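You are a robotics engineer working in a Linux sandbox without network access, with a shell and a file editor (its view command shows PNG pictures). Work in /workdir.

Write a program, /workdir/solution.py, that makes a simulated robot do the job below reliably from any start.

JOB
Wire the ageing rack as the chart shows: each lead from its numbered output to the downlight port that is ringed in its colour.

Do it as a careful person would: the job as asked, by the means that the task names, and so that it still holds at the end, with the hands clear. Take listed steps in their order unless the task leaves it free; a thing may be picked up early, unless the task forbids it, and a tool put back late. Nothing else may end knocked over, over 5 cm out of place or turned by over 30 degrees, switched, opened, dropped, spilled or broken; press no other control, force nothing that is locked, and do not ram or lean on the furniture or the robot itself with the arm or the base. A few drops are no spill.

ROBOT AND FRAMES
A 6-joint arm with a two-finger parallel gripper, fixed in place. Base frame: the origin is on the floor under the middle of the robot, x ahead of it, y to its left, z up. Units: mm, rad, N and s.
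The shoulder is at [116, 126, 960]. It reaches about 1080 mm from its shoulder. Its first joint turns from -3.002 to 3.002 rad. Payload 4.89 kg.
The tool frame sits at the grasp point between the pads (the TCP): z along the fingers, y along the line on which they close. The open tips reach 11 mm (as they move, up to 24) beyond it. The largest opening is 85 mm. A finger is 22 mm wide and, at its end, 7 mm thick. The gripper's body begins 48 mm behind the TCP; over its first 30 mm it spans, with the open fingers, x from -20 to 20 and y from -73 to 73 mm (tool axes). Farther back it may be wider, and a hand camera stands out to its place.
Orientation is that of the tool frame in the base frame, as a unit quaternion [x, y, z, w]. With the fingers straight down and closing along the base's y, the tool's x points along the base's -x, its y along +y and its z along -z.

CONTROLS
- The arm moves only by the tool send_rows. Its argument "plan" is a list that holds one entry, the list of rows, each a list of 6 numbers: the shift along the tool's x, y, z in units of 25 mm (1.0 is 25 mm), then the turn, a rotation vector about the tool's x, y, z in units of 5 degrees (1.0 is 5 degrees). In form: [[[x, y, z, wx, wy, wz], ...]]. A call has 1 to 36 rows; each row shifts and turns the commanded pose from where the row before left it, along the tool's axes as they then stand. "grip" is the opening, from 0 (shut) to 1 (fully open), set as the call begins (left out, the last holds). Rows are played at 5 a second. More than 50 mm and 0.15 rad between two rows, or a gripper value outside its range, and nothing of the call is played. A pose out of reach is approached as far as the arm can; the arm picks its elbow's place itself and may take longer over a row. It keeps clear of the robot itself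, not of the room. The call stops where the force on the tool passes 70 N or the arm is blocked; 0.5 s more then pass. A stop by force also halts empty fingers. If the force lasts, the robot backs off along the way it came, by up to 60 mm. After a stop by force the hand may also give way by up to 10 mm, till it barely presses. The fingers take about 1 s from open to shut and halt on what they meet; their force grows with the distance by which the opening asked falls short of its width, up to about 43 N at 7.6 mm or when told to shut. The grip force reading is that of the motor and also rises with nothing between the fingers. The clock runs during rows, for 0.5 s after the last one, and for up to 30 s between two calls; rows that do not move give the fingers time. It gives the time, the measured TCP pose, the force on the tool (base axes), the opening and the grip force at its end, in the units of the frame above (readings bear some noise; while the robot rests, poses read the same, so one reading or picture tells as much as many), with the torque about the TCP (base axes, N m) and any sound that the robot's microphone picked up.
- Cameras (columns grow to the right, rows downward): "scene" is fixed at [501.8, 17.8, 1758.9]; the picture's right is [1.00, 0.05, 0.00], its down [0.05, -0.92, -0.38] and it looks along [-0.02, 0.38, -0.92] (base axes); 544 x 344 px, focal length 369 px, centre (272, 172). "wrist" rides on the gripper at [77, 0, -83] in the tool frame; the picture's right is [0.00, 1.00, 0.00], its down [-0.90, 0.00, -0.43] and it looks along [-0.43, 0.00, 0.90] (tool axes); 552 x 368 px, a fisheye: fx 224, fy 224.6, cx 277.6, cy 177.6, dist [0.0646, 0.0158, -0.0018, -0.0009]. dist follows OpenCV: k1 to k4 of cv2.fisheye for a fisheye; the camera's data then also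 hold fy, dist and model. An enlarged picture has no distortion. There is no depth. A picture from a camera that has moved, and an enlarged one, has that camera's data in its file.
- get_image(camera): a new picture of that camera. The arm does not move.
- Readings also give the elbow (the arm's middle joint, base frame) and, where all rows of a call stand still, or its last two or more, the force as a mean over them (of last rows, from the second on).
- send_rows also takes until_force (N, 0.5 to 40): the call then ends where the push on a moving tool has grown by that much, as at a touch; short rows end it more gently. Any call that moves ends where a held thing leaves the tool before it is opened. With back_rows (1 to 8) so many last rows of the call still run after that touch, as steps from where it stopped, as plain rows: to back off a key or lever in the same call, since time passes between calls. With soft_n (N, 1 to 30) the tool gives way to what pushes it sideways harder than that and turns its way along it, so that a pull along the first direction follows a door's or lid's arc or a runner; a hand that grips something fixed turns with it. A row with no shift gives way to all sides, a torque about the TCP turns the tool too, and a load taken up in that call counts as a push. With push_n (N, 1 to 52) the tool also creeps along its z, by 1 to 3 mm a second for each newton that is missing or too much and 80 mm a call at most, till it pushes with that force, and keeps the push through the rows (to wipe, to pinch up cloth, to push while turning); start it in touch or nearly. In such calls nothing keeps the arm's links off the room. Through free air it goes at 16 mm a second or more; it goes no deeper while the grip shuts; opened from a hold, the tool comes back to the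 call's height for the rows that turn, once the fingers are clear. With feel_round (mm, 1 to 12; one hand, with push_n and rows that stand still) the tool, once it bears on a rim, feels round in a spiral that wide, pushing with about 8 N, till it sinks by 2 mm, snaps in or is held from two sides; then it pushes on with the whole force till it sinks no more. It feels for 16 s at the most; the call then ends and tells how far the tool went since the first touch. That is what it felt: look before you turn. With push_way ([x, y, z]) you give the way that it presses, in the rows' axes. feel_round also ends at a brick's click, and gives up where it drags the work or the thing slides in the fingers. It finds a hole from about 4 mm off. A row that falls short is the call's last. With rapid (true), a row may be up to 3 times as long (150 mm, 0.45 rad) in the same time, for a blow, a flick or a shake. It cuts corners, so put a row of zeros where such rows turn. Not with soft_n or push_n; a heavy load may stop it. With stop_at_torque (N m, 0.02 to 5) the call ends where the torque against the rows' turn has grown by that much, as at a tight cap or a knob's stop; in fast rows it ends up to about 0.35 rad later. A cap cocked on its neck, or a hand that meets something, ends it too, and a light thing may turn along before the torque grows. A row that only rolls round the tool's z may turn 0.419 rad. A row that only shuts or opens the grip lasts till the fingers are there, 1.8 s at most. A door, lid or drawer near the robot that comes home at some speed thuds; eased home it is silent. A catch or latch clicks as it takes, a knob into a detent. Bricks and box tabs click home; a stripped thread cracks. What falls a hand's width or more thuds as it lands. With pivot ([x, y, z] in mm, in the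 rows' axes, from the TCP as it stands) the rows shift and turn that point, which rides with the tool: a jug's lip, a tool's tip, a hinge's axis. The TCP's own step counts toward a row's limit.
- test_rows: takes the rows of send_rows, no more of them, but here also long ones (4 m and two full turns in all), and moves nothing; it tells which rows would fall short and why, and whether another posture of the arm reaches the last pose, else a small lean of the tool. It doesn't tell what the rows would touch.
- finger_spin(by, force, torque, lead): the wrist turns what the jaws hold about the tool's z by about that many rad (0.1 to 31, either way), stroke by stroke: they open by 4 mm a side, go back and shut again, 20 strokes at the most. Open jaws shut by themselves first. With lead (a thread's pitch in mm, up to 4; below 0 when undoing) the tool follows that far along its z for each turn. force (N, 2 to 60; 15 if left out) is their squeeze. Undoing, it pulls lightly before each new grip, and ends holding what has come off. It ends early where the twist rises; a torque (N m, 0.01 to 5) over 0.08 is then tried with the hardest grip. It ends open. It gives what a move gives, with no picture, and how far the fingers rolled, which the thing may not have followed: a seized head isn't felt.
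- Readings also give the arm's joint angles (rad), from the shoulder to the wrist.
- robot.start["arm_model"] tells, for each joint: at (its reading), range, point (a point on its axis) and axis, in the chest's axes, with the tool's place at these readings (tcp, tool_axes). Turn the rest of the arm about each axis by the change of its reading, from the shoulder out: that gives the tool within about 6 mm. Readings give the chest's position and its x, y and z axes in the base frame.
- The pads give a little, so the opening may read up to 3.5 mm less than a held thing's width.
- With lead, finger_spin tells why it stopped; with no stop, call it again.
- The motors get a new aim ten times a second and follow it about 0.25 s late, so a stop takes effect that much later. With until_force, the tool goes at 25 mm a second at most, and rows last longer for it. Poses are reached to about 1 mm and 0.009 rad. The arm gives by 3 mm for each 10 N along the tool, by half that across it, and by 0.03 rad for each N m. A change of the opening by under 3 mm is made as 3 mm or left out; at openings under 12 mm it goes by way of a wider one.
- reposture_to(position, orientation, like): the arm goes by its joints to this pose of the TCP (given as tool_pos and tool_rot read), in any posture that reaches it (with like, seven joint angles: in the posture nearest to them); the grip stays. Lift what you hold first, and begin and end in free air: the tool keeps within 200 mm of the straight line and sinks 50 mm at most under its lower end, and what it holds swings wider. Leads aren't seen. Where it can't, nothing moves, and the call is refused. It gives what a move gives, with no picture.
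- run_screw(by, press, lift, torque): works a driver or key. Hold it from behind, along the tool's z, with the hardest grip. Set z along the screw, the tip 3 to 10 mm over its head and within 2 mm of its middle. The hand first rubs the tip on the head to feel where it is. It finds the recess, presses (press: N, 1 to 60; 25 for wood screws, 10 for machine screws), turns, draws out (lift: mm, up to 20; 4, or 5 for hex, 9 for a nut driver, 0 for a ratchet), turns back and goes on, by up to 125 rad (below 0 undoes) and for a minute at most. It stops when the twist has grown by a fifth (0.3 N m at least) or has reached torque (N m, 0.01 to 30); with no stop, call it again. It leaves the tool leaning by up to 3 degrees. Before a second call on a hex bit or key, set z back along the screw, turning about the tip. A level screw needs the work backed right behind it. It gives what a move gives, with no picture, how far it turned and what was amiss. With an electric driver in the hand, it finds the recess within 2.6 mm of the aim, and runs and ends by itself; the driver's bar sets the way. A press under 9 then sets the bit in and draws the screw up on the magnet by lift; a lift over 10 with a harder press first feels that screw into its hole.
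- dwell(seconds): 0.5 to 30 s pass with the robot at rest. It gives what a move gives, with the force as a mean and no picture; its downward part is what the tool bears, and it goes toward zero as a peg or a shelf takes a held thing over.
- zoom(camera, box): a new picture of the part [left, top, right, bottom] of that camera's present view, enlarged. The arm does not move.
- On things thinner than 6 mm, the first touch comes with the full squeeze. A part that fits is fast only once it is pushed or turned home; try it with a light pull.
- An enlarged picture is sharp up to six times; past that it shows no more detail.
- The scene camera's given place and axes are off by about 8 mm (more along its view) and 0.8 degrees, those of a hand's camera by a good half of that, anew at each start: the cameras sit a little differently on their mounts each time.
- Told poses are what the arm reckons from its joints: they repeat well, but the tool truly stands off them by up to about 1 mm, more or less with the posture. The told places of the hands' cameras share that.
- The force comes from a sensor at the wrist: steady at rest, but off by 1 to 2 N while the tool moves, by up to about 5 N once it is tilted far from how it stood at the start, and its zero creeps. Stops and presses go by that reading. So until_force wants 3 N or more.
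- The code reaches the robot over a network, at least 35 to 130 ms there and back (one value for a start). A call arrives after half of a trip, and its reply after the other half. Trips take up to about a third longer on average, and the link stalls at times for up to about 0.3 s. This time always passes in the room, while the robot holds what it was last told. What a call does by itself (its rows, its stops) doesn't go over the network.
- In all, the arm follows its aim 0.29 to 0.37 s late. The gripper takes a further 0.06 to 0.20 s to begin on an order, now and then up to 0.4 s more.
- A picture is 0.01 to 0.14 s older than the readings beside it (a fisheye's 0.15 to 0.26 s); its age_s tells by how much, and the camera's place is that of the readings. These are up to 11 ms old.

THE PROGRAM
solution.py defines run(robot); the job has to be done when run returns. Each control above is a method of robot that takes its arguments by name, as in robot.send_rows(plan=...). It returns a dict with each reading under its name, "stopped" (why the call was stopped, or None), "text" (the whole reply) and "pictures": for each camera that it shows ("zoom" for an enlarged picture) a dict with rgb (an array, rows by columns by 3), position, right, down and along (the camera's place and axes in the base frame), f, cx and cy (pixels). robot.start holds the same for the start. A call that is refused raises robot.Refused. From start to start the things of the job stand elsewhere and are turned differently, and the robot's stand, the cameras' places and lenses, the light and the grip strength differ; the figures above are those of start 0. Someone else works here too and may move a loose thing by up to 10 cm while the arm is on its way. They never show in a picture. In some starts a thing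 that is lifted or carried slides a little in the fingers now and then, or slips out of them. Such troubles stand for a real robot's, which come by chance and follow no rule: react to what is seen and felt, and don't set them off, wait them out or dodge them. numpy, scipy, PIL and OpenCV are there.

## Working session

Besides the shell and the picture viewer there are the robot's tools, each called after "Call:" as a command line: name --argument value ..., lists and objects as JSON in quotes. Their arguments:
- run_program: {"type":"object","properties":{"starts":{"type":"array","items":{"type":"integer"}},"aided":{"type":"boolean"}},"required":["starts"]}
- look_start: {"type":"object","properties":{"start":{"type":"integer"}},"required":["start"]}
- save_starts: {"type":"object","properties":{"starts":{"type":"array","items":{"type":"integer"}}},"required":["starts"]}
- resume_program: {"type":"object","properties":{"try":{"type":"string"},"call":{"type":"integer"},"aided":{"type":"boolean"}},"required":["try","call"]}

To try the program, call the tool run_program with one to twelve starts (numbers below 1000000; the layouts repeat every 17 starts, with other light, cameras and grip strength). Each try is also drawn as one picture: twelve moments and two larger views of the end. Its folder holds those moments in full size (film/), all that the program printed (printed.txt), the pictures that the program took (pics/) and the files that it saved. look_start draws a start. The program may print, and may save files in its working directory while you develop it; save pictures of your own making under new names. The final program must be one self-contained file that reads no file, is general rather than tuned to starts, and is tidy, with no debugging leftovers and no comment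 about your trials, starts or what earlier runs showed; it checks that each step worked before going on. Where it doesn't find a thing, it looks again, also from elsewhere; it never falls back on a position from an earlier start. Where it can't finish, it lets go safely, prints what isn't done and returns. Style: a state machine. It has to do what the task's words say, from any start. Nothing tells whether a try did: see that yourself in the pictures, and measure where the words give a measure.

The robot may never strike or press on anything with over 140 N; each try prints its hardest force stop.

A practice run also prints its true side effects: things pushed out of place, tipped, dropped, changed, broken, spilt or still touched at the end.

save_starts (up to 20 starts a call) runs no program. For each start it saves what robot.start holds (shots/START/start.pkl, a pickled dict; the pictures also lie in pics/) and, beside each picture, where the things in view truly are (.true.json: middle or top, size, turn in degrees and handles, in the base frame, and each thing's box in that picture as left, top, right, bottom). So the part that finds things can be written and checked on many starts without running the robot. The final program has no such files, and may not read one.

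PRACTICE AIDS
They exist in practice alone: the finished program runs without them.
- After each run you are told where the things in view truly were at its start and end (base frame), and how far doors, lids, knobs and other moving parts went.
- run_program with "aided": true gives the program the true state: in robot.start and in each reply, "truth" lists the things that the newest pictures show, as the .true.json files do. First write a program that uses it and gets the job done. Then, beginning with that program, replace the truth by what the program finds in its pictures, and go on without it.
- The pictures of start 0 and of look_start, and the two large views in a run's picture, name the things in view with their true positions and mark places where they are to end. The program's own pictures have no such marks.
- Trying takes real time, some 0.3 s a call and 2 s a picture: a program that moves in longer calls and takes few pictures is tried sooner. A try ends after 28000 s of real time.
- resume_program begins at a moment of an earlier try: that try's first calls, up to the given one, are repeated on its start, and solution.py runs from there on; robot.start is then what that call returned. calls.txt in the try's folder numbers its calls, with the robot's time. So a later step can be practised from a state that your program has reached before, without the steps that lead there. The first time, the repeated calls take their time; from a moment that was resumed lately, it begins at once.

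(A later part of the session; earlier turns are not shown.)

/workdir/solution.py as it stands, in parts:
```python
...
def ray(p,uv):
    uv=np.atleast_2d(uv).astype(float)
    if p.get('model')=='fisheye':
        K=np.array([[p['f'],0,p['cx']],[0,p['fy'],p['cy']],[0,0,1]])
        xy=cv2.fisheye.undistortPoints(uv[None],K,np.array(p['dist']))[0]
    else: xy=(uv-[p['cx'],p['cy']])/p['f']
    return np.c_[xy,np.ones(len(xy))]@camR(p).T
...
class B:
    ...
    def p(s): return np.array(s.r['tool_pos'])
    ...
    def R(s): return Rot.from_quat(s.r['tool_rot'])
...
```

View /workdir/pics/t.png

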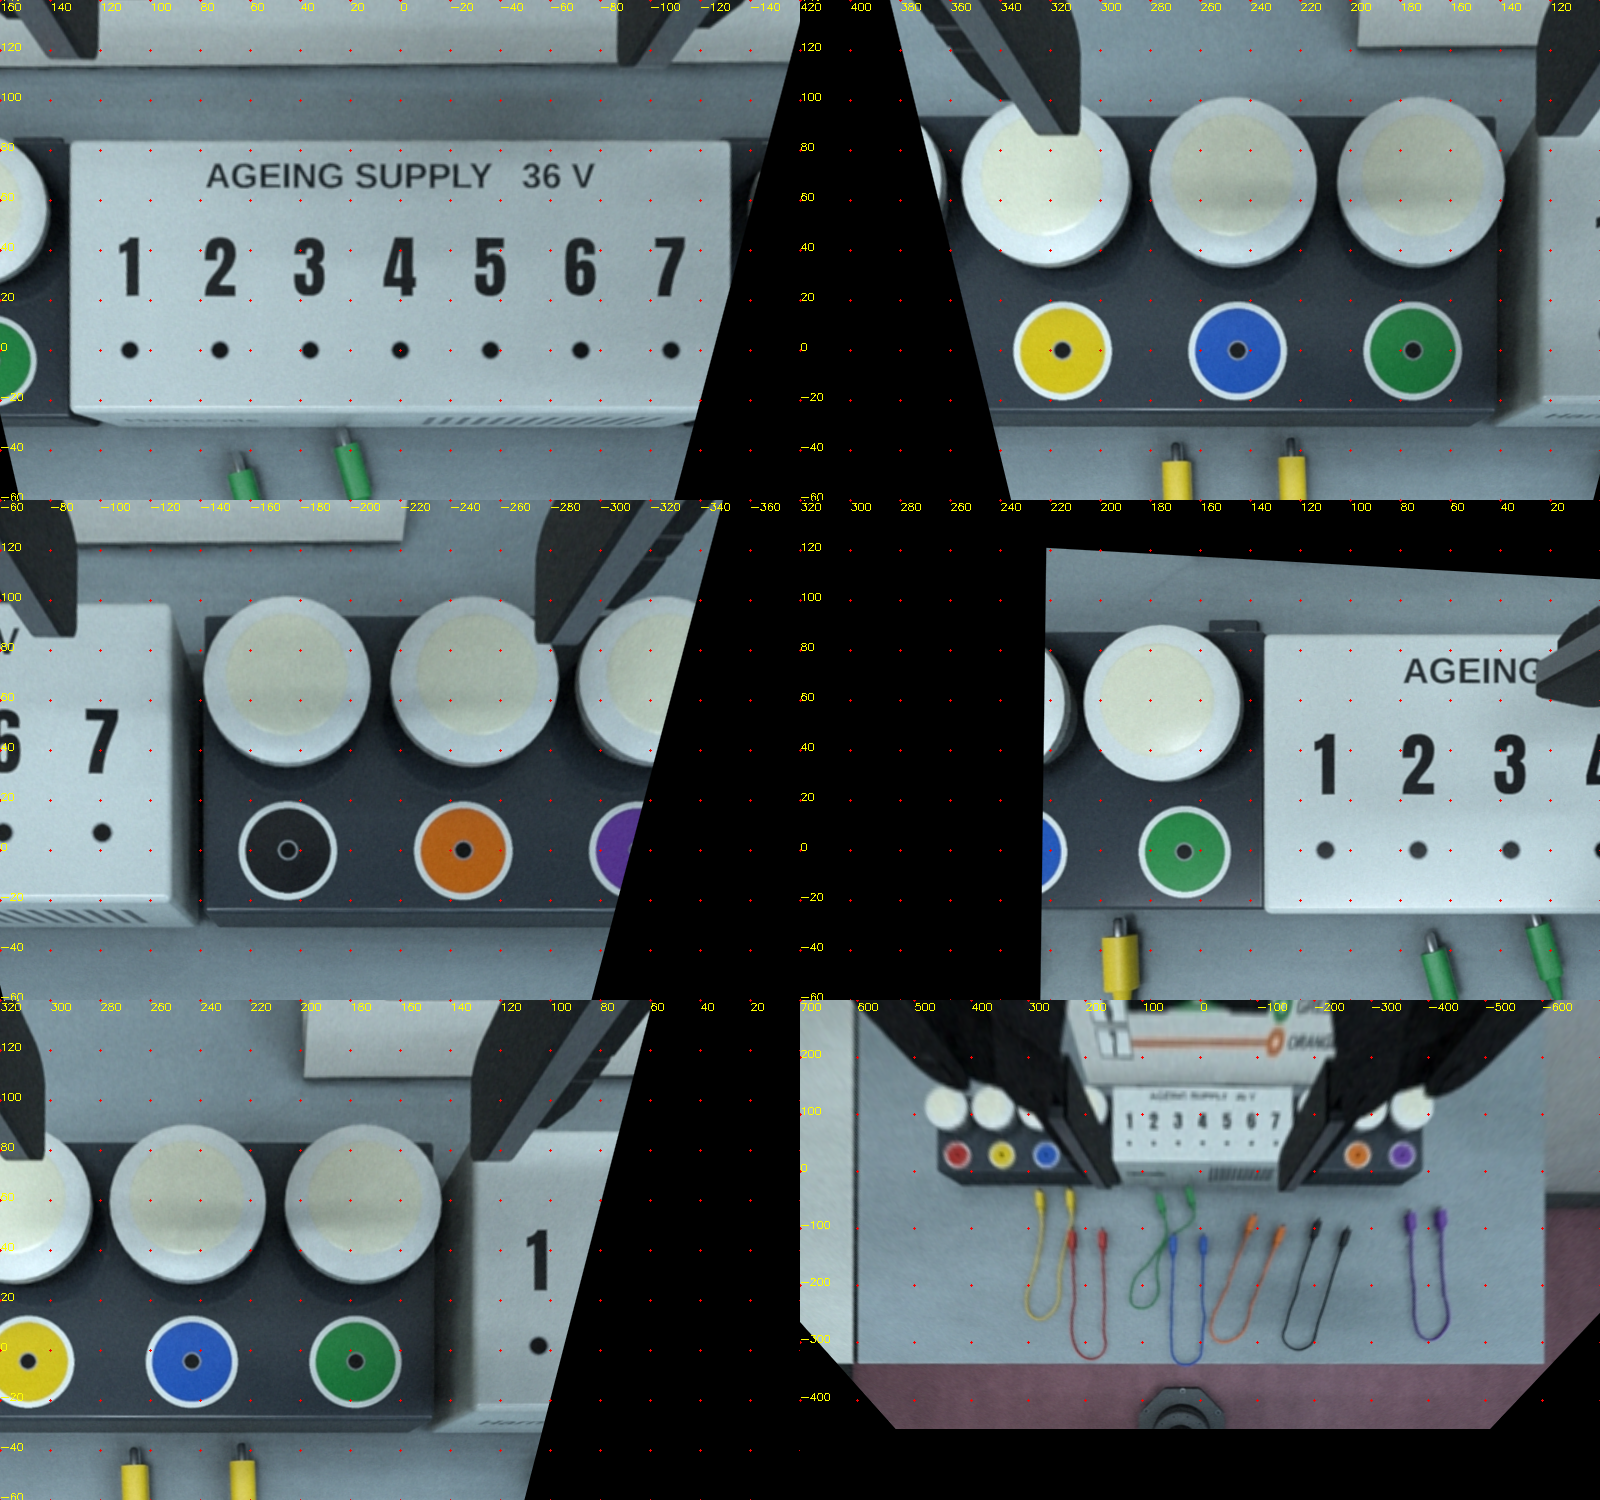

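View /workdir/pics/a.png

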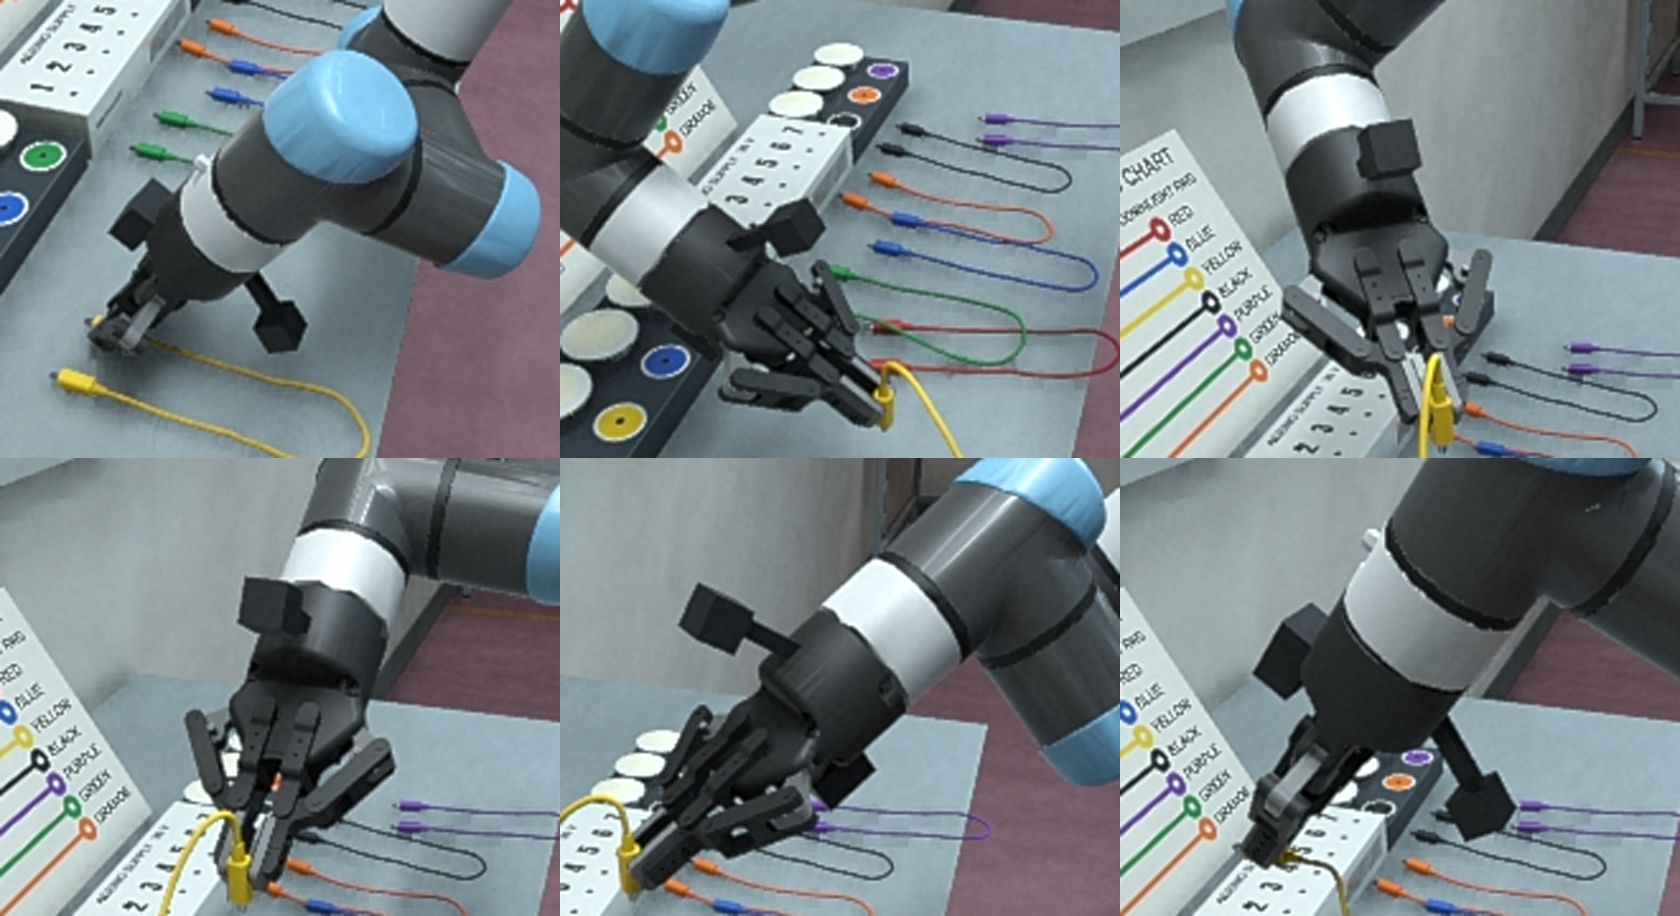

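```bash
mkdir -p /workdir/src; cd /workdir; cat > src/10_base.py <<'E'
"""Wire the ageing rack as its chart shows.

The program finds the rack, calibrates the hand camera on the rack's sockets, reads the chart and
the ring colours, and then plugs in one lead after the other.  A plug is taken with the hand
leaning over its cord, so that the hand leans the other way when the plug stands upright.

Units are mm, rad and N.  Once the rack is found, everything is reckoned in the rack's frame: the
origin is on the bench under the middle output, x points to the back, y to the left and z up.
"""
import itertools
from dataclasses import dataclass, field

import cv2
import numpy as np
from scipy import ndimage
from scipy.optimize import least_squares
from scipy.spatial.transform import Rotation

DEG = np.pi / 180
BACK, LEFT, UP = np.eye(3)

# The rack: outputs 1 to 7 on the supply, then the downlight ports.
SOCKETS = np.array([(0, y, 55) for y in range(108, -109, -36)]
                   + [(0, y, 35) for y in (385, 315, 245, 175, -175, -245, -315)], float)
OUTPUTS, PORTS = range(7), range(7, 14)
HOLE_RADIUS, RING_RADIUS, PRINT_HEIGHT = 3.3, 19.7, 0.4
RACK_BOXES = np.array([((-25, -132, 0), (85, 132, 55)),
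                       ((-25, 140, 0), (93, 420, 35)), ((26, 143, 0), (93, 417, 52)),
                       ((-25, -350, 0), (93, -140, 35)), ((26, -347, 0), (93, -143, 52))], float)

# A plug, measured along its axis from the middle of its body.
BODY_HALF, PIN_LENGTH, PLUG_WIDTH = 13.0, 10.0, 12.0
TIP = BODY_HALF + PIN_LENGTH

HUES = {"red": 0, "orange": 24, "yellow": 50, "green": 135, "blue": 222, "purple": 272}
COLOURS = list(HUES) + ["black"]
BLACK, BARE = COLOURS.index("black"), -1


class Trouble(Exception):
    """A step did not work out; the state machine decides how to go on."""


# ---------------------------------------------------------------- geometry

def unit(v):
    return np.asarray(v, float) / np.linalg.norm(v)


def turn(vector):
    return Rotation.from_rotvec(vector).as_matrix()


def turn_between(a, b):
    """Rotation vector from attitude a to attitude b, in a's axes."""
    return Rotation.from_matrix(a.T @ b).as_rotvec()


def wrap(angle):
    return (angle + np.pi) % (2 * np.pi) - np.pi


def level(heading):
    return np.array([np.cos(heading), np.sin(heading), 0.0])


def heading_of(v):
    return np.arctan2(v[1], v[0])


def attitude(heading, lean):
    """The hand pointing down, its camera away from the heading and its fingers leaning toward it."""
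    return turn(heading * UP) @ turn(-lean * LEFT) @ np.diag([-1.0, 1.0, -1.0])


def grid(*axes):
    return np.stack(np.meshgrid(*axes, indexing="ij"), -1).astype(float)


def box_distance(points, boxes):
    """Signed distance from each point to the nearest of the boxes, given as (low, high)."""
    beyond = np.maximum(boxes[:, 0] - points[:, None], points[:, None] - boxes[:, 1])
    return (np.linalg.norm(np.maximum(beyond, 0), axis=2) + np.minimum(beyond.max(2), 0)).min(1)


@dataclass
class Pose:
    p: np.ndarray = field(default_factory=lambda: np.zeros(3))
    R: np.ndarray = field(default_factory=lambda: np.eye(3))

    def __matmul__(self, other):
        return Pose(self.p + self.R @ other.p, self.R @ other.R)

    def __call__(self, points):
        return np.asarray(points, float) @ self.R.T + self.p

    def inverse(self):
        return Pose(-self.R.T @ self.p, self.R.T)

    def shifted(self, by):
        return Pose(self.p + by, self.R)

    @property
    def axis(self):
        return self.R[:, 2]


def small_move(numbers):
    return Pose(np.array(numbers[:3], float), turn(numbers[3:6]))


# ---------------------------------------------------------------- the arm

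class Arm:
    """Moves the hand and knows which poses the arm reaches with its elbow up."""

    def __init__(self, robot):
        self.robot, self.reading = robot, robot.start
        self.frame = Pose()
        model = robot.start["arm_model"]
        point, axis = np.array(model["point"]), np.array(model["axis"])
        self.root = point[0] + robot.start["chest position"]
        self.offset = (point[5] - point[0]) @ axis[1]
        self.upper = np.linalg.norm(np.cross(point[3] - point[1], axis[1]))
        self.fore = np.linalg.norm(np.cross(point[4] - point[3], axis[1]))
        self.link = abs((point[6] - point[5]) @ axis[5])
        self.hand = (np.array(model["tcp"]) - point[5]) @ axis[6]
        self.roll_limit = model["range"][6][1] - 0.025

    @property
    def pose(self):
        rotation = Rotation.from_quat(self.reading["tool_rot"]).as_matrix()
        return self.frame.inverse() @ Pose(np.array(self.reading["tool_pos"]), rotation)

    @property
    def force(self):
        return self.frame.R.T @ np.array(self.reading.get("mean force", self.reading["wrist_force"]))

    @property
    def width(self):
        return self.reading["width"]

    def wrist(self, position, axis):
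        """The wrist's centre, the direction of its link and the normal of the arm's plane."""
        centre = position - self.hand * axis
        out = centre - self.frame.inverse()(self.root)
        swing = heading_of(out) - np.arcsin(min(1.0, self.offset / np.hypot(*out[:2])))
        side = level(swing + np.pi / 2)
        return centre, unit(np.cross(axis, side)), side

    def roll(self, pose):
        link = self.wrist(pose.p, pose.axis)[1]
        return np.arctan2(link @ pose.R[:, 1], -link @ pose.R[:, 0])

    def rolled(self, position, axis, roll):
        x = turn(roll * axis) @ -self.wrist(position, axis)[1]
        return Pose(position, np.c_[x, np.cross(axis, x), axis])

    def reaches(self, pose):
        centre, link, side = self.wrist(pose.p, pose.axis)
        span = centre - self.link * link - self.offset * side - self.frame.inverse()(self.root)
        return (230 < np.linalg.norm(span) < self.upper + self.fore - 12
                and abs(pose.axis @ side) < 0.93 and abs(self.roll(pose)) < self.roll_limit)

    def path(self, start, goal, step):
        """Poses on the straight way to the goal; the last joint never passes its stop."""
        first, last = self.roll(start), self.roll(goal)
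        count = max(1, int(np.ceil(np.linalg.norm(goal.p - start.p) / step)))
        while True:
            poses = [self.rolled(start.p + t * (goal.p - start.p),
                                 unit(start.axis + t * (goal.axis - start.axis)),
                                 first + t * (last - first)) for t in np.linspace(0, 1, count + 1)]
            most = max(np.linalg.norm(turn_between(a.R, b.R)) for a, b in zip(poses, poses[1:]))
            if most < 0.135:
                return poses[1:]
            count = int(count * most / 0.135) + 1

    def send(self, rows, opening=None, **options):
        if opening is not None:
            options["grip"] = opening / 85
        self.reading = self.robot.send_rows(plan=[np.asarray(rows, float).tolist()], **options)
        return not self.reading["stopped"]

    def move(self, *goals, step=40, rest=0, opening=None, guard=None):
        """Go through the goals; False if a force ended the move early."""
        poses = [self.pose]
        for goal in goals:
            poses += self.path(poses[-1], goal, step)
        rows = [np.r_[a.R.T @ (b.p - a.p) / 25, turn_between(a.R, b.R) / (5 * DEG)]
                for a, b in zip(poses, poses[1:])] + [np.zeros(6)] * rest
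        options = {"until_force": guard} if guard else {}
        return all(self.send(rows[i:i + 36], opening if i == 0 else None, **options)
                   for i in range(0, len(rows), 36))

    def nudge(self, shift, step=3, rest=0, **options):
        """Shift the commanded pose, which under load is not the measured one."""
        count = max(1, int(np.ceil(np.linalg.norm(shift) / step)))
        row = np.r_[self.pose.R.T @ shift / (25 * count), 0, 0, 0]
        return self.send([row] * count + [np.zeros(6)] * rest, **options)

    def grip(self, opening):
        self.send(np.zeros((3, 6)), opening)


E
cat > src/20_camera.py <<'E'
# ---------------------------------------------------------------- cameras

class View:
    """A picture with the pose of the camera that took it."""

    def __init__(self, picture):
        self.lens, self.rgb = picture, np.ascontiguousarray(picture["rgb"])
        axes = np.c_[picture["right"], picture["down"], picture["along"]]
        self.told = Pose(np.array(picture["position"], float), Rotation.from_matrix(axes).as_matrix())
        self.pose = self.told
        self.focal = np.array([picture["f"], picture.get("fy", picture["f"])])
        self.centre = np.array([picture["cx"], picture["cy"]])
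        self.fisheye = picture.get("model") == "fisheye"
        self.hand, self.opening, self.labels = None, None, None

    def project(self, points):
        local = (np.asarray(points, float) - self.pose.p) @ self.pose.R
        if not self.fisheye:
            return local[..., :2] / np.maximum(local[..., 2:], 1) * self.focal + self.centre
        radius = np.maximum(np.linalg.norm(local[..., :2], axis=-1, keepdims=True), 1e-9)
        angle = np.arctan2(radius, local[..., 2:])
        bent = angle * (1 + sum(k * angle ** (2 * i + 2) for i, k in enumerate(self.lens["dist"])))
        return local[..., :2] * bent / radius * self.focal + self.centre

    def rays(self, pixels):
        flat = (np.atleast_2d(pixels) - self.centre) / self.focal
        if self.fisheye:
            flat = cv2.fisheye.undistortPoints(flat[None], np.eye(3), np.array(self.lens["dist"]))[0]
        return np.c_[flat, np.ones(len(flat))] @ self.pose.R.T

    def on_level(self, pixels, height):
        rays = self.rays(pixels)
        return self.pose.p + rays * (height - self.pose.p[2]) / rays[:, 2:]

    def scale(self, point):
        """Pixels to the millimetre at a point."""
        return self.focal[0] / ((point - self.pose.p) @ self.pose.axis)

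    def shows(self, points, margin=0):
        pixels = self.project(points)
        size = np.array(self.rgb.shape[1::-1])
        return ((pixels >= margin) & (pixels <= size - 1 - margin)).all(-1)

    def sample(self, image, points, outside=0):
        """The values of an image of this view at the points."""
        pixels = np.clip(np.rint(self.project(points)), 0, np.array(image.shape[1::-1]) - 1).astype(int)
        values = image[pixels[..., 1], pixels[..., 0]]
        values[~self.shows(points)] = outside
        return values

    def warp(self, image, points):
        """An image of this view laid out over a two-dimensional grid of points."""
        return cv2.remap(image, self.project(points).astype(np.float32), None, cv2.INTER_LINEAR)


class Eye:
    """The hand camera."""

    def __init__(self, robot, arm):
        self.robot, self.arm = robot, arm
        self.wide = View(robot.start["pictures"]["wrist"])
        self.mounts = [arm.pose.inverse() @ self.wide.told]
        self.mount = self.mounts[0]
        self.error = Pose()
        self.white = np.ones(3)

    def place(self, view):
        """Work out where camera and hand stood, by the present calibration."""
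        told = self.arm.frame.inverse() @ view.told
        view.pose, view.hand = told @ self.error, told @ self.mount.inverse()
        return view

    def _take(self, picture):
        view = View(picture)
        view.opening = self.arm.width
        self.mounts.append((self.arm.frame @ self.arm.pose).inverse() @ view.told)
        self.mount = Pose(np.mean([m.p for m in self.mounts], 0),
                          Rotation.from_matrix([m.R for m in self.mounts]).mean().as_matrix())
        return self.place(view)

    def whole(self):
        return self._take(self.robot.get_image(camera="wrist")["pictures"]["wrist"])

    def part(self, box):
        reply = self.robot.zoom(camera="wrist", box=[int(round(b)) for b in box])
        return self._take(reply["pictures"]["zoom"])

    def around(self, point, radius):
        """An enlarged picture of what lies within the radius of a point."""
        self.wide.pose = self.arm.pose @ self.mount @ self.error
        half = np.clip(self.wide.focal[0] * np.arctan2(radius, np.linalg.norm(point - self.wide.pose.p)),
                       40, 150)
        middle = np.clip(self.wide.project(point), half, np.array(self.wide.rgb.shape[1::-1]) - half)
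        return self.part(np.r_[middle - half, middle + half])

    def hand_for(self, camera, heading=0.0, lean=0.0):
        """The hand's pose that has the camera at a place, or as near to it as the arm reaches."""
        rotation = attitude(heading, lean)
        pose = Pose(camera - rotation @ (self.mount @ self.error).p, rotation)
        out = (pose.p - self.arm.frame.inverse()(self.arm.root)) * (1, 1, 0)
        toward_reach = unit(out) * (-10 if np.linalg.norm(out) > 500 else 10)
        for _ in range(40):
            if self.arm.reaches(pose):
                return pose
            pose = pose.shifted(toward_reach)
        raise Trouble("the arm does not reach a place to look from")

    def go(self, camera, heading=0.0, lean=0.0, opening=None):
        pose = self.hand_for(np.asarray(camera, float), heading, lean)
        if not self.arm.move(pose, rest=2, opening=opening):
            raise Trouble("the arm was stopped on its way to look")


def hue_classes(rgb, white, saturation=0.42, chroma=16):
    """The index in COLOURS of each strongly coloured pixel, else BARE."""
    balanced = (rgb / white).astype(np.float32)
    hue, share, value = np.moveaxis(cv2.cvtColor(balanced, cv2.COLOR_RGB2HSV), -1, 0)
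    off = np.abs((hue[..., None] - list(HUES.values()) + 180) % 360 - 180)
    strong = (share > saturation) & (share * value > chroma) & (off.min(-1) < 24)
    return np.where(strong, off.argmin(-1), BARE).astype(np.int8)


def disc(diameter):
    size = max(1, int(round(diameter))) | 1
    return cv2.getStructuringElement(cv2.MORPH_ELLIPSE, (size, size))


def blobs(mask, least):
    """The pixels (column, row) of each connected part of a mask that has at least so many."""
    count, parts, stats, _ = cv2.connectedComponentsWithStats(mask.astype(np.uint8))
    return [np.argwhere(parts == i)[:, ::-1] for i in range(1, count) if stats[i, 4] >= least]


def spread(points):
    """The middle of a cloud, its main direction, and its deviations along and across that."""
    variance, axes = np.linalg.eigh(np.cov(points.T))
    return points.mean(0), axes[:, -1], np.sqrt(variance[-1]), np.sqrt(max(variance[-2], 1e-9))


E
cat > src/30_rack.py <<'E'
# ---------------------------------------------------------------- the rack

def rack_pose(numbers):
    return Pose(np.array(numbers[:3]), turn(numbers[3] * UP))


def rack_pattern():
    """Points on the rack's top, with 1 where it is white and -1 where it is dark."""
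    white = [(x, y + 18, 55) for y in SOCKETS[1:7, 1] for x in (-12, 12, 54)]
    white += [(58 + x, y + side, 50) for y in SOCKETS[PORTS, 1] for x in (-14, 14) for side in (-14, 14)]
    dark = [(x, y + side, 35) for y in SOCKETS[PORTS, 1] for x in (-15, 0, 15) for side in (-28, 28)]
    return np.array(white + dark, float), np.r_[np.ones(len(white)), -np.ones(len(dark))]


def find_rack(view):
    """The rack's pose in the view's frame, from its coloured rings; None if it is not seen."""
    dull = view.rgb[view.rgb.min(2) > 0.6 * view.rgb.max(2)].mean(0)
    classes = hue_classes(view.rgb, dull / dull.mean())
    spots = []
    for colour in range(len(HUES)):
        solid = cv2.morphologyEx(ndimage.binary_fill_holes(classes == colour).astype(np.uint8),
                                 cv2.MORPH_OPEN, disc(3))
        for pixels in blobs(solid, 15):
            middle, _, long, short = spread(pixels)
            if long < 2.2 * short and len(pixels) < 1500:
                spots.append(middle)
    if len(spots) < 3:
        return None
    spots = np.array(spots)
    rays = view.rays(spots)
    slopes = [ray / -ray[2] for ray in rays if ray[2] < -0.1]
    pattern, shade = rack_pattern()
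    grey = view.rgb.mean(2)
    best, found = 0.0, None
    for a, b in itertools.combinations(slopes, 2):
        for first, second in itertools.permutations(SOCKETS[PORTS], 2):
            drop = abs(first[1] - second[1]) / max(np.linalg.norm(a - b), 1e-6)
            if not 450 < view.pose.p[2] - drop < 1150:
                continue
            yaw = heading_of(a - b) - heading_of(first - second)
            numbers = np.r_[view.pose.p + drop * a - turn(yaw * UP) @ first, yaw]
            pose = rack_pose(numbers)
            rings = view.project(pose(SOCKETS[PORTS]))
            gaps = np.linalg.norm(rings[:, None] - spots, axis=2)
            matched = gaps.min(1) < 0.15 * np.linalg.norm(rings[2] - rings[3])
            if matched.sum() < 3:
                continue
            seen = view.shows(pose(pattern))
            if seen.mean() < 0.6:
                continue
            likeness = np.corrcoef(view.sample(grey, pose(pattern))[seen], shade[seen])[0, 1]
            score = likeness + 0.05 * matched.sum()
            if likeness > 0.6 and score > best:
                best, found = score, (numbers, matched, spots[gaps.argmin(1)][matched])
    if found is None:
        return None
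    numbers, matched, pixels = found
    fit = least_squares(lambda x: (view.project(rack_pose(x)(SOCKETS[PORTS][matched])) - pixels).ravel(),
                        numbers, x_scale=[1, 1, 1, 0.003])
    return rack_pose(fit.x)


def find_socket(view, socket, search):
    """The pixel of a socket's middle, sought within so many mm of its place; None if hidden."""
    cell = 0.25
    reach = 7 if socket in OUTPUTS else 23
    place = SOCKETS[socket] + PRINT_HEIGHT * UP
    steps = np.arange(-reach - search, reach + search + cell / 2, cell)
    if not view.shows(place + grid([-reach, reach], [-reach, reach], [0])).all():
        return None
    patch = view.warp(view.rgb.min(2).astype(np.float32), place + grid(steps, steps, [0])[:, :, 0])
    inner = steps[np.abs(steps) <= reach]
    radius = np.linalg.norm(grid(inner, inner), axis=2)
    if socket in OUTPUTS:
        shape = np.tanh((radius - HOLE_RADIUS) / 0.5)
    else:
        shape = np.tanh((1.3 - np.abs(radius - RING_RADIUS + 1.3)) / 0.5)
    likeness = cv2.matchTemplate(patch, shape.astype(np.float32), cv2.TM_CCOEFF_NORMED)
    i, j = np.unravel_index(likeness.argmax(), likeness.shape)
    if likeness[i, j] < 0.8 or min(i, j) == 0 or max(i, j) == len(likeness) - 1:
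        return None
    peak = [k + (a - c) / (2 * (a - 2 * b + c))
            for k, (a, b, c) in ((i, likeness[i - 1:i + 2, j]), (j, likeness[i, j - 1:j + 2]))]
    return view.project(place + np.r_[np.array(peak) * cell - search, 0])


def calibrate(eye, views, search):
    """Fit the rack's pose and the camera's error to the sockets in the views; gives the misfit in pixels."""
    sightings = [(view, socket, find_socket(eye.place(view), socket, search))
                 for view in views for socket in range(len(SOCKETS))]
    sightings = [s for s in sightings if s[2] is not None]
    if len(sightings) < 3 * len(views):
        raise Trouble("too few sockets were seen")

    def misfit(numbers):
        eye.error, eye.arm.frame = small_move(numbers), rack_pose(numbers[6:])
        for view in views:
            eye.place(view)
        gaps = [view.project(SOCKETS[socket] + PRINT_HEIGHT * UP) - pixel for view, socket, pixel in sightings]
        return np.r_[np.ravel(gaps), numbers[:3] / 20, numbers[3:6] / 0.03]

    frame = eye.arm.frame
    numbers = np.r_[np.zeros(6), frame.p, heading_of(frame.R[:, 0])]
    for loss in ("soft_l1", "cauchy"):
        numbers = least_squares(misfit, numbers, loss=loss, x_scale="jac").x
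    return np.percentile(np.abs(misfit(numbers)[:-6]), 80)


def ring_colours(views, white):
    """For each colour, the port that is ringed in it."""
    circle = np.array([r * level(a) for r in (8, 11, 14) for a in np.arange(0, 2 * np.pi, 0.3)])
    ports = {}
    for port in PORTS:
        shades = [np.median(view.sample(view.rgb, SOCKETS[port] + circle), 0)
                  for view in views if find_socket(view, port, 3) is not None]
        if shades:
            colour = hue_classes(np.median(shades, 0)[None, None], white, chroma=25)[0, 0]
            ports[BLACK if colour == BARE else int(colour)] = port
    if len(ports) != len(PORTS):
        raise Trouble("not every ring's colour was made out")
    return ports


E
cat > build.py <<'E'
import glob,sys
s=''.join(open(f).read() for f in sorted(glob.glob('/workdir/src/[0-9]*.py')))
s=s.rstrip()+'\n'
open('/workdir/core.py','w').write(s)
for f in sys.argv[1:]: s+='\n\n'+open(f).read()
open('/workdir/solution.py','w').write(s)
E
python3 build.py; python3 -c "
from core import *
import pickle,time
for s in range(17):
    d=pickle.load(open(f'shots/{s}/start.pkl','rb'));t=time.time()
    r=find_rack(View(d['pictures']['scene']))
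    print(s,None if r is None else (r.p.round(),round(heading_of(r.R[:,0])/DEG,1),r.inverse()([60,0,960]).round()),round(time.time()-t,1))
"
```

```text
0 (array([616., 515., 753.]), np.float64(44.6), array([-757.,   24.,  207.])) 0.2
1 (array([823.,  85., 747.]), np.float64(-0.8), array([-762.,  -95.,  213.])) 0.2
2 (array([600., 634., 734.]), np.float64(45.0), array([-830.,  -66.,  226.])) 0.2
3 (array([600., 485., 746.]), np.float64(45.2), array([-725.,   42.,  214.])) 0.2
4 (array([728., 565., 722.]), np.float64(45.0), array([-872.,   73.,  238.])) 0.2
5 (array([653., 567., 755.]), np.float64(44.8), array([-821.,   16.,  205.])) 0.2
6 (array([735., 569., 743.]), np.float64(45.5), array([-879.,   82.,  217.])) 0.1
7 (array([634., 527., 756.]), np.float64(45.4), array([-778.,   38.,  204.])) 0.2
8 (array([621., 672., 739.]), np.float64(44.8), array([-871.,  -82.,  221.])) 0.2
9 (array([699., 449., 748.]), np.float64(44.6), array([-771.,  130.,  212.])) 0.2
10 (array([646., 643., 730.]), np.float64(44.7), array([-869.,  -45.,  230.])) 0.2
11 (array([691., 537., 777.]), np.float64(46.2), array([-824.,   84.,  183.])) 0.2
12 (array([628., 463., 747.]), np.float64(44.2), array([-730.,   65.,  213.])) 0.2
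13 (array([510., 573., 732.]), np.float64(45.5), array([-724.,  -80.,  228.])) 0.2
14 (array([560., 535., 743.]), np.float64(45.5), array([-732.,  -19.,  217.])) 0.1
15 (array([614., 622., 751.]), np.float64(44.9), array([-831.,  -49.,  209.])) 0.2
16 (array([591., 565., 737.]), np.float64(45.1), array([-775.,  -23.,  223.])) 0.3
```

```bash
cd /workdir; cat > exp1.py <<'E'
def run(robot):
    import pickle,time
    t0=time.time()
    arm=Arm(robot);eye=Eye(robot,arm)
    arm.frame=find_rack(View(robot.start['pictures']['scene']))
    print(arm.frame.p)
    eye.go((-70,0,400))
    w=eye.whole()
    arm.frame=arm.frame@find_rack(w)
    print(arm.frame.p)
    views=[]
    for cam,head,lean,tgt,rad in [((-70,250,290),10,0,280,135),((-30,70,220),-70,0,0,125),((-110,0,200),0,25,0,125),((-30,-70,220),70,0,0,125),((-70,-230,270),-10,0,-245,110)]:
        eye.go(cam,head*DEG,lean*DEG);views.append(eye.around(np.array([-20,tgt,45]),rad));print(arm.reading['joint angles'],arm.roll(arm.pose))
    print(calibrate(eye,views,16),calibrate(eye,views,3),arm.frame.p,heading_of(arm.frame.R[:,0])/DEG,eye.error.p,turn_between(np.eye(3),eye.error.R)/DEG)
    print([[s for s in range(14) if find_socket(v,s,3) is not None] for v in views])
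    white=np.median(views[2].sample(views[2].rgb,grid([-14,12],range(-120,121,4),[55]).reshape(-1,3)),0);print(white);eye.white=white/white.mean()
    print(ring_colours(views,eye.white))
    eye.go((-60,0,340),0,38*DEG);views.append(eye.around(np.array([230,0,110]),220))
    for y in (300,0,-300):
        eye.go((-210,y,400),opening=85);views.append(eye.part([150,20,405,220]))
    pickle.dump(([v.lens for v in [w]+views],arm.frame.__dict__,eye.error.__dict__,eye.mount.__dict__,eye.white),open('log.pkl','wb'))
    print(time.time()-t0)
E
python3 build.py exp1.py
```

```text
(no output)
```

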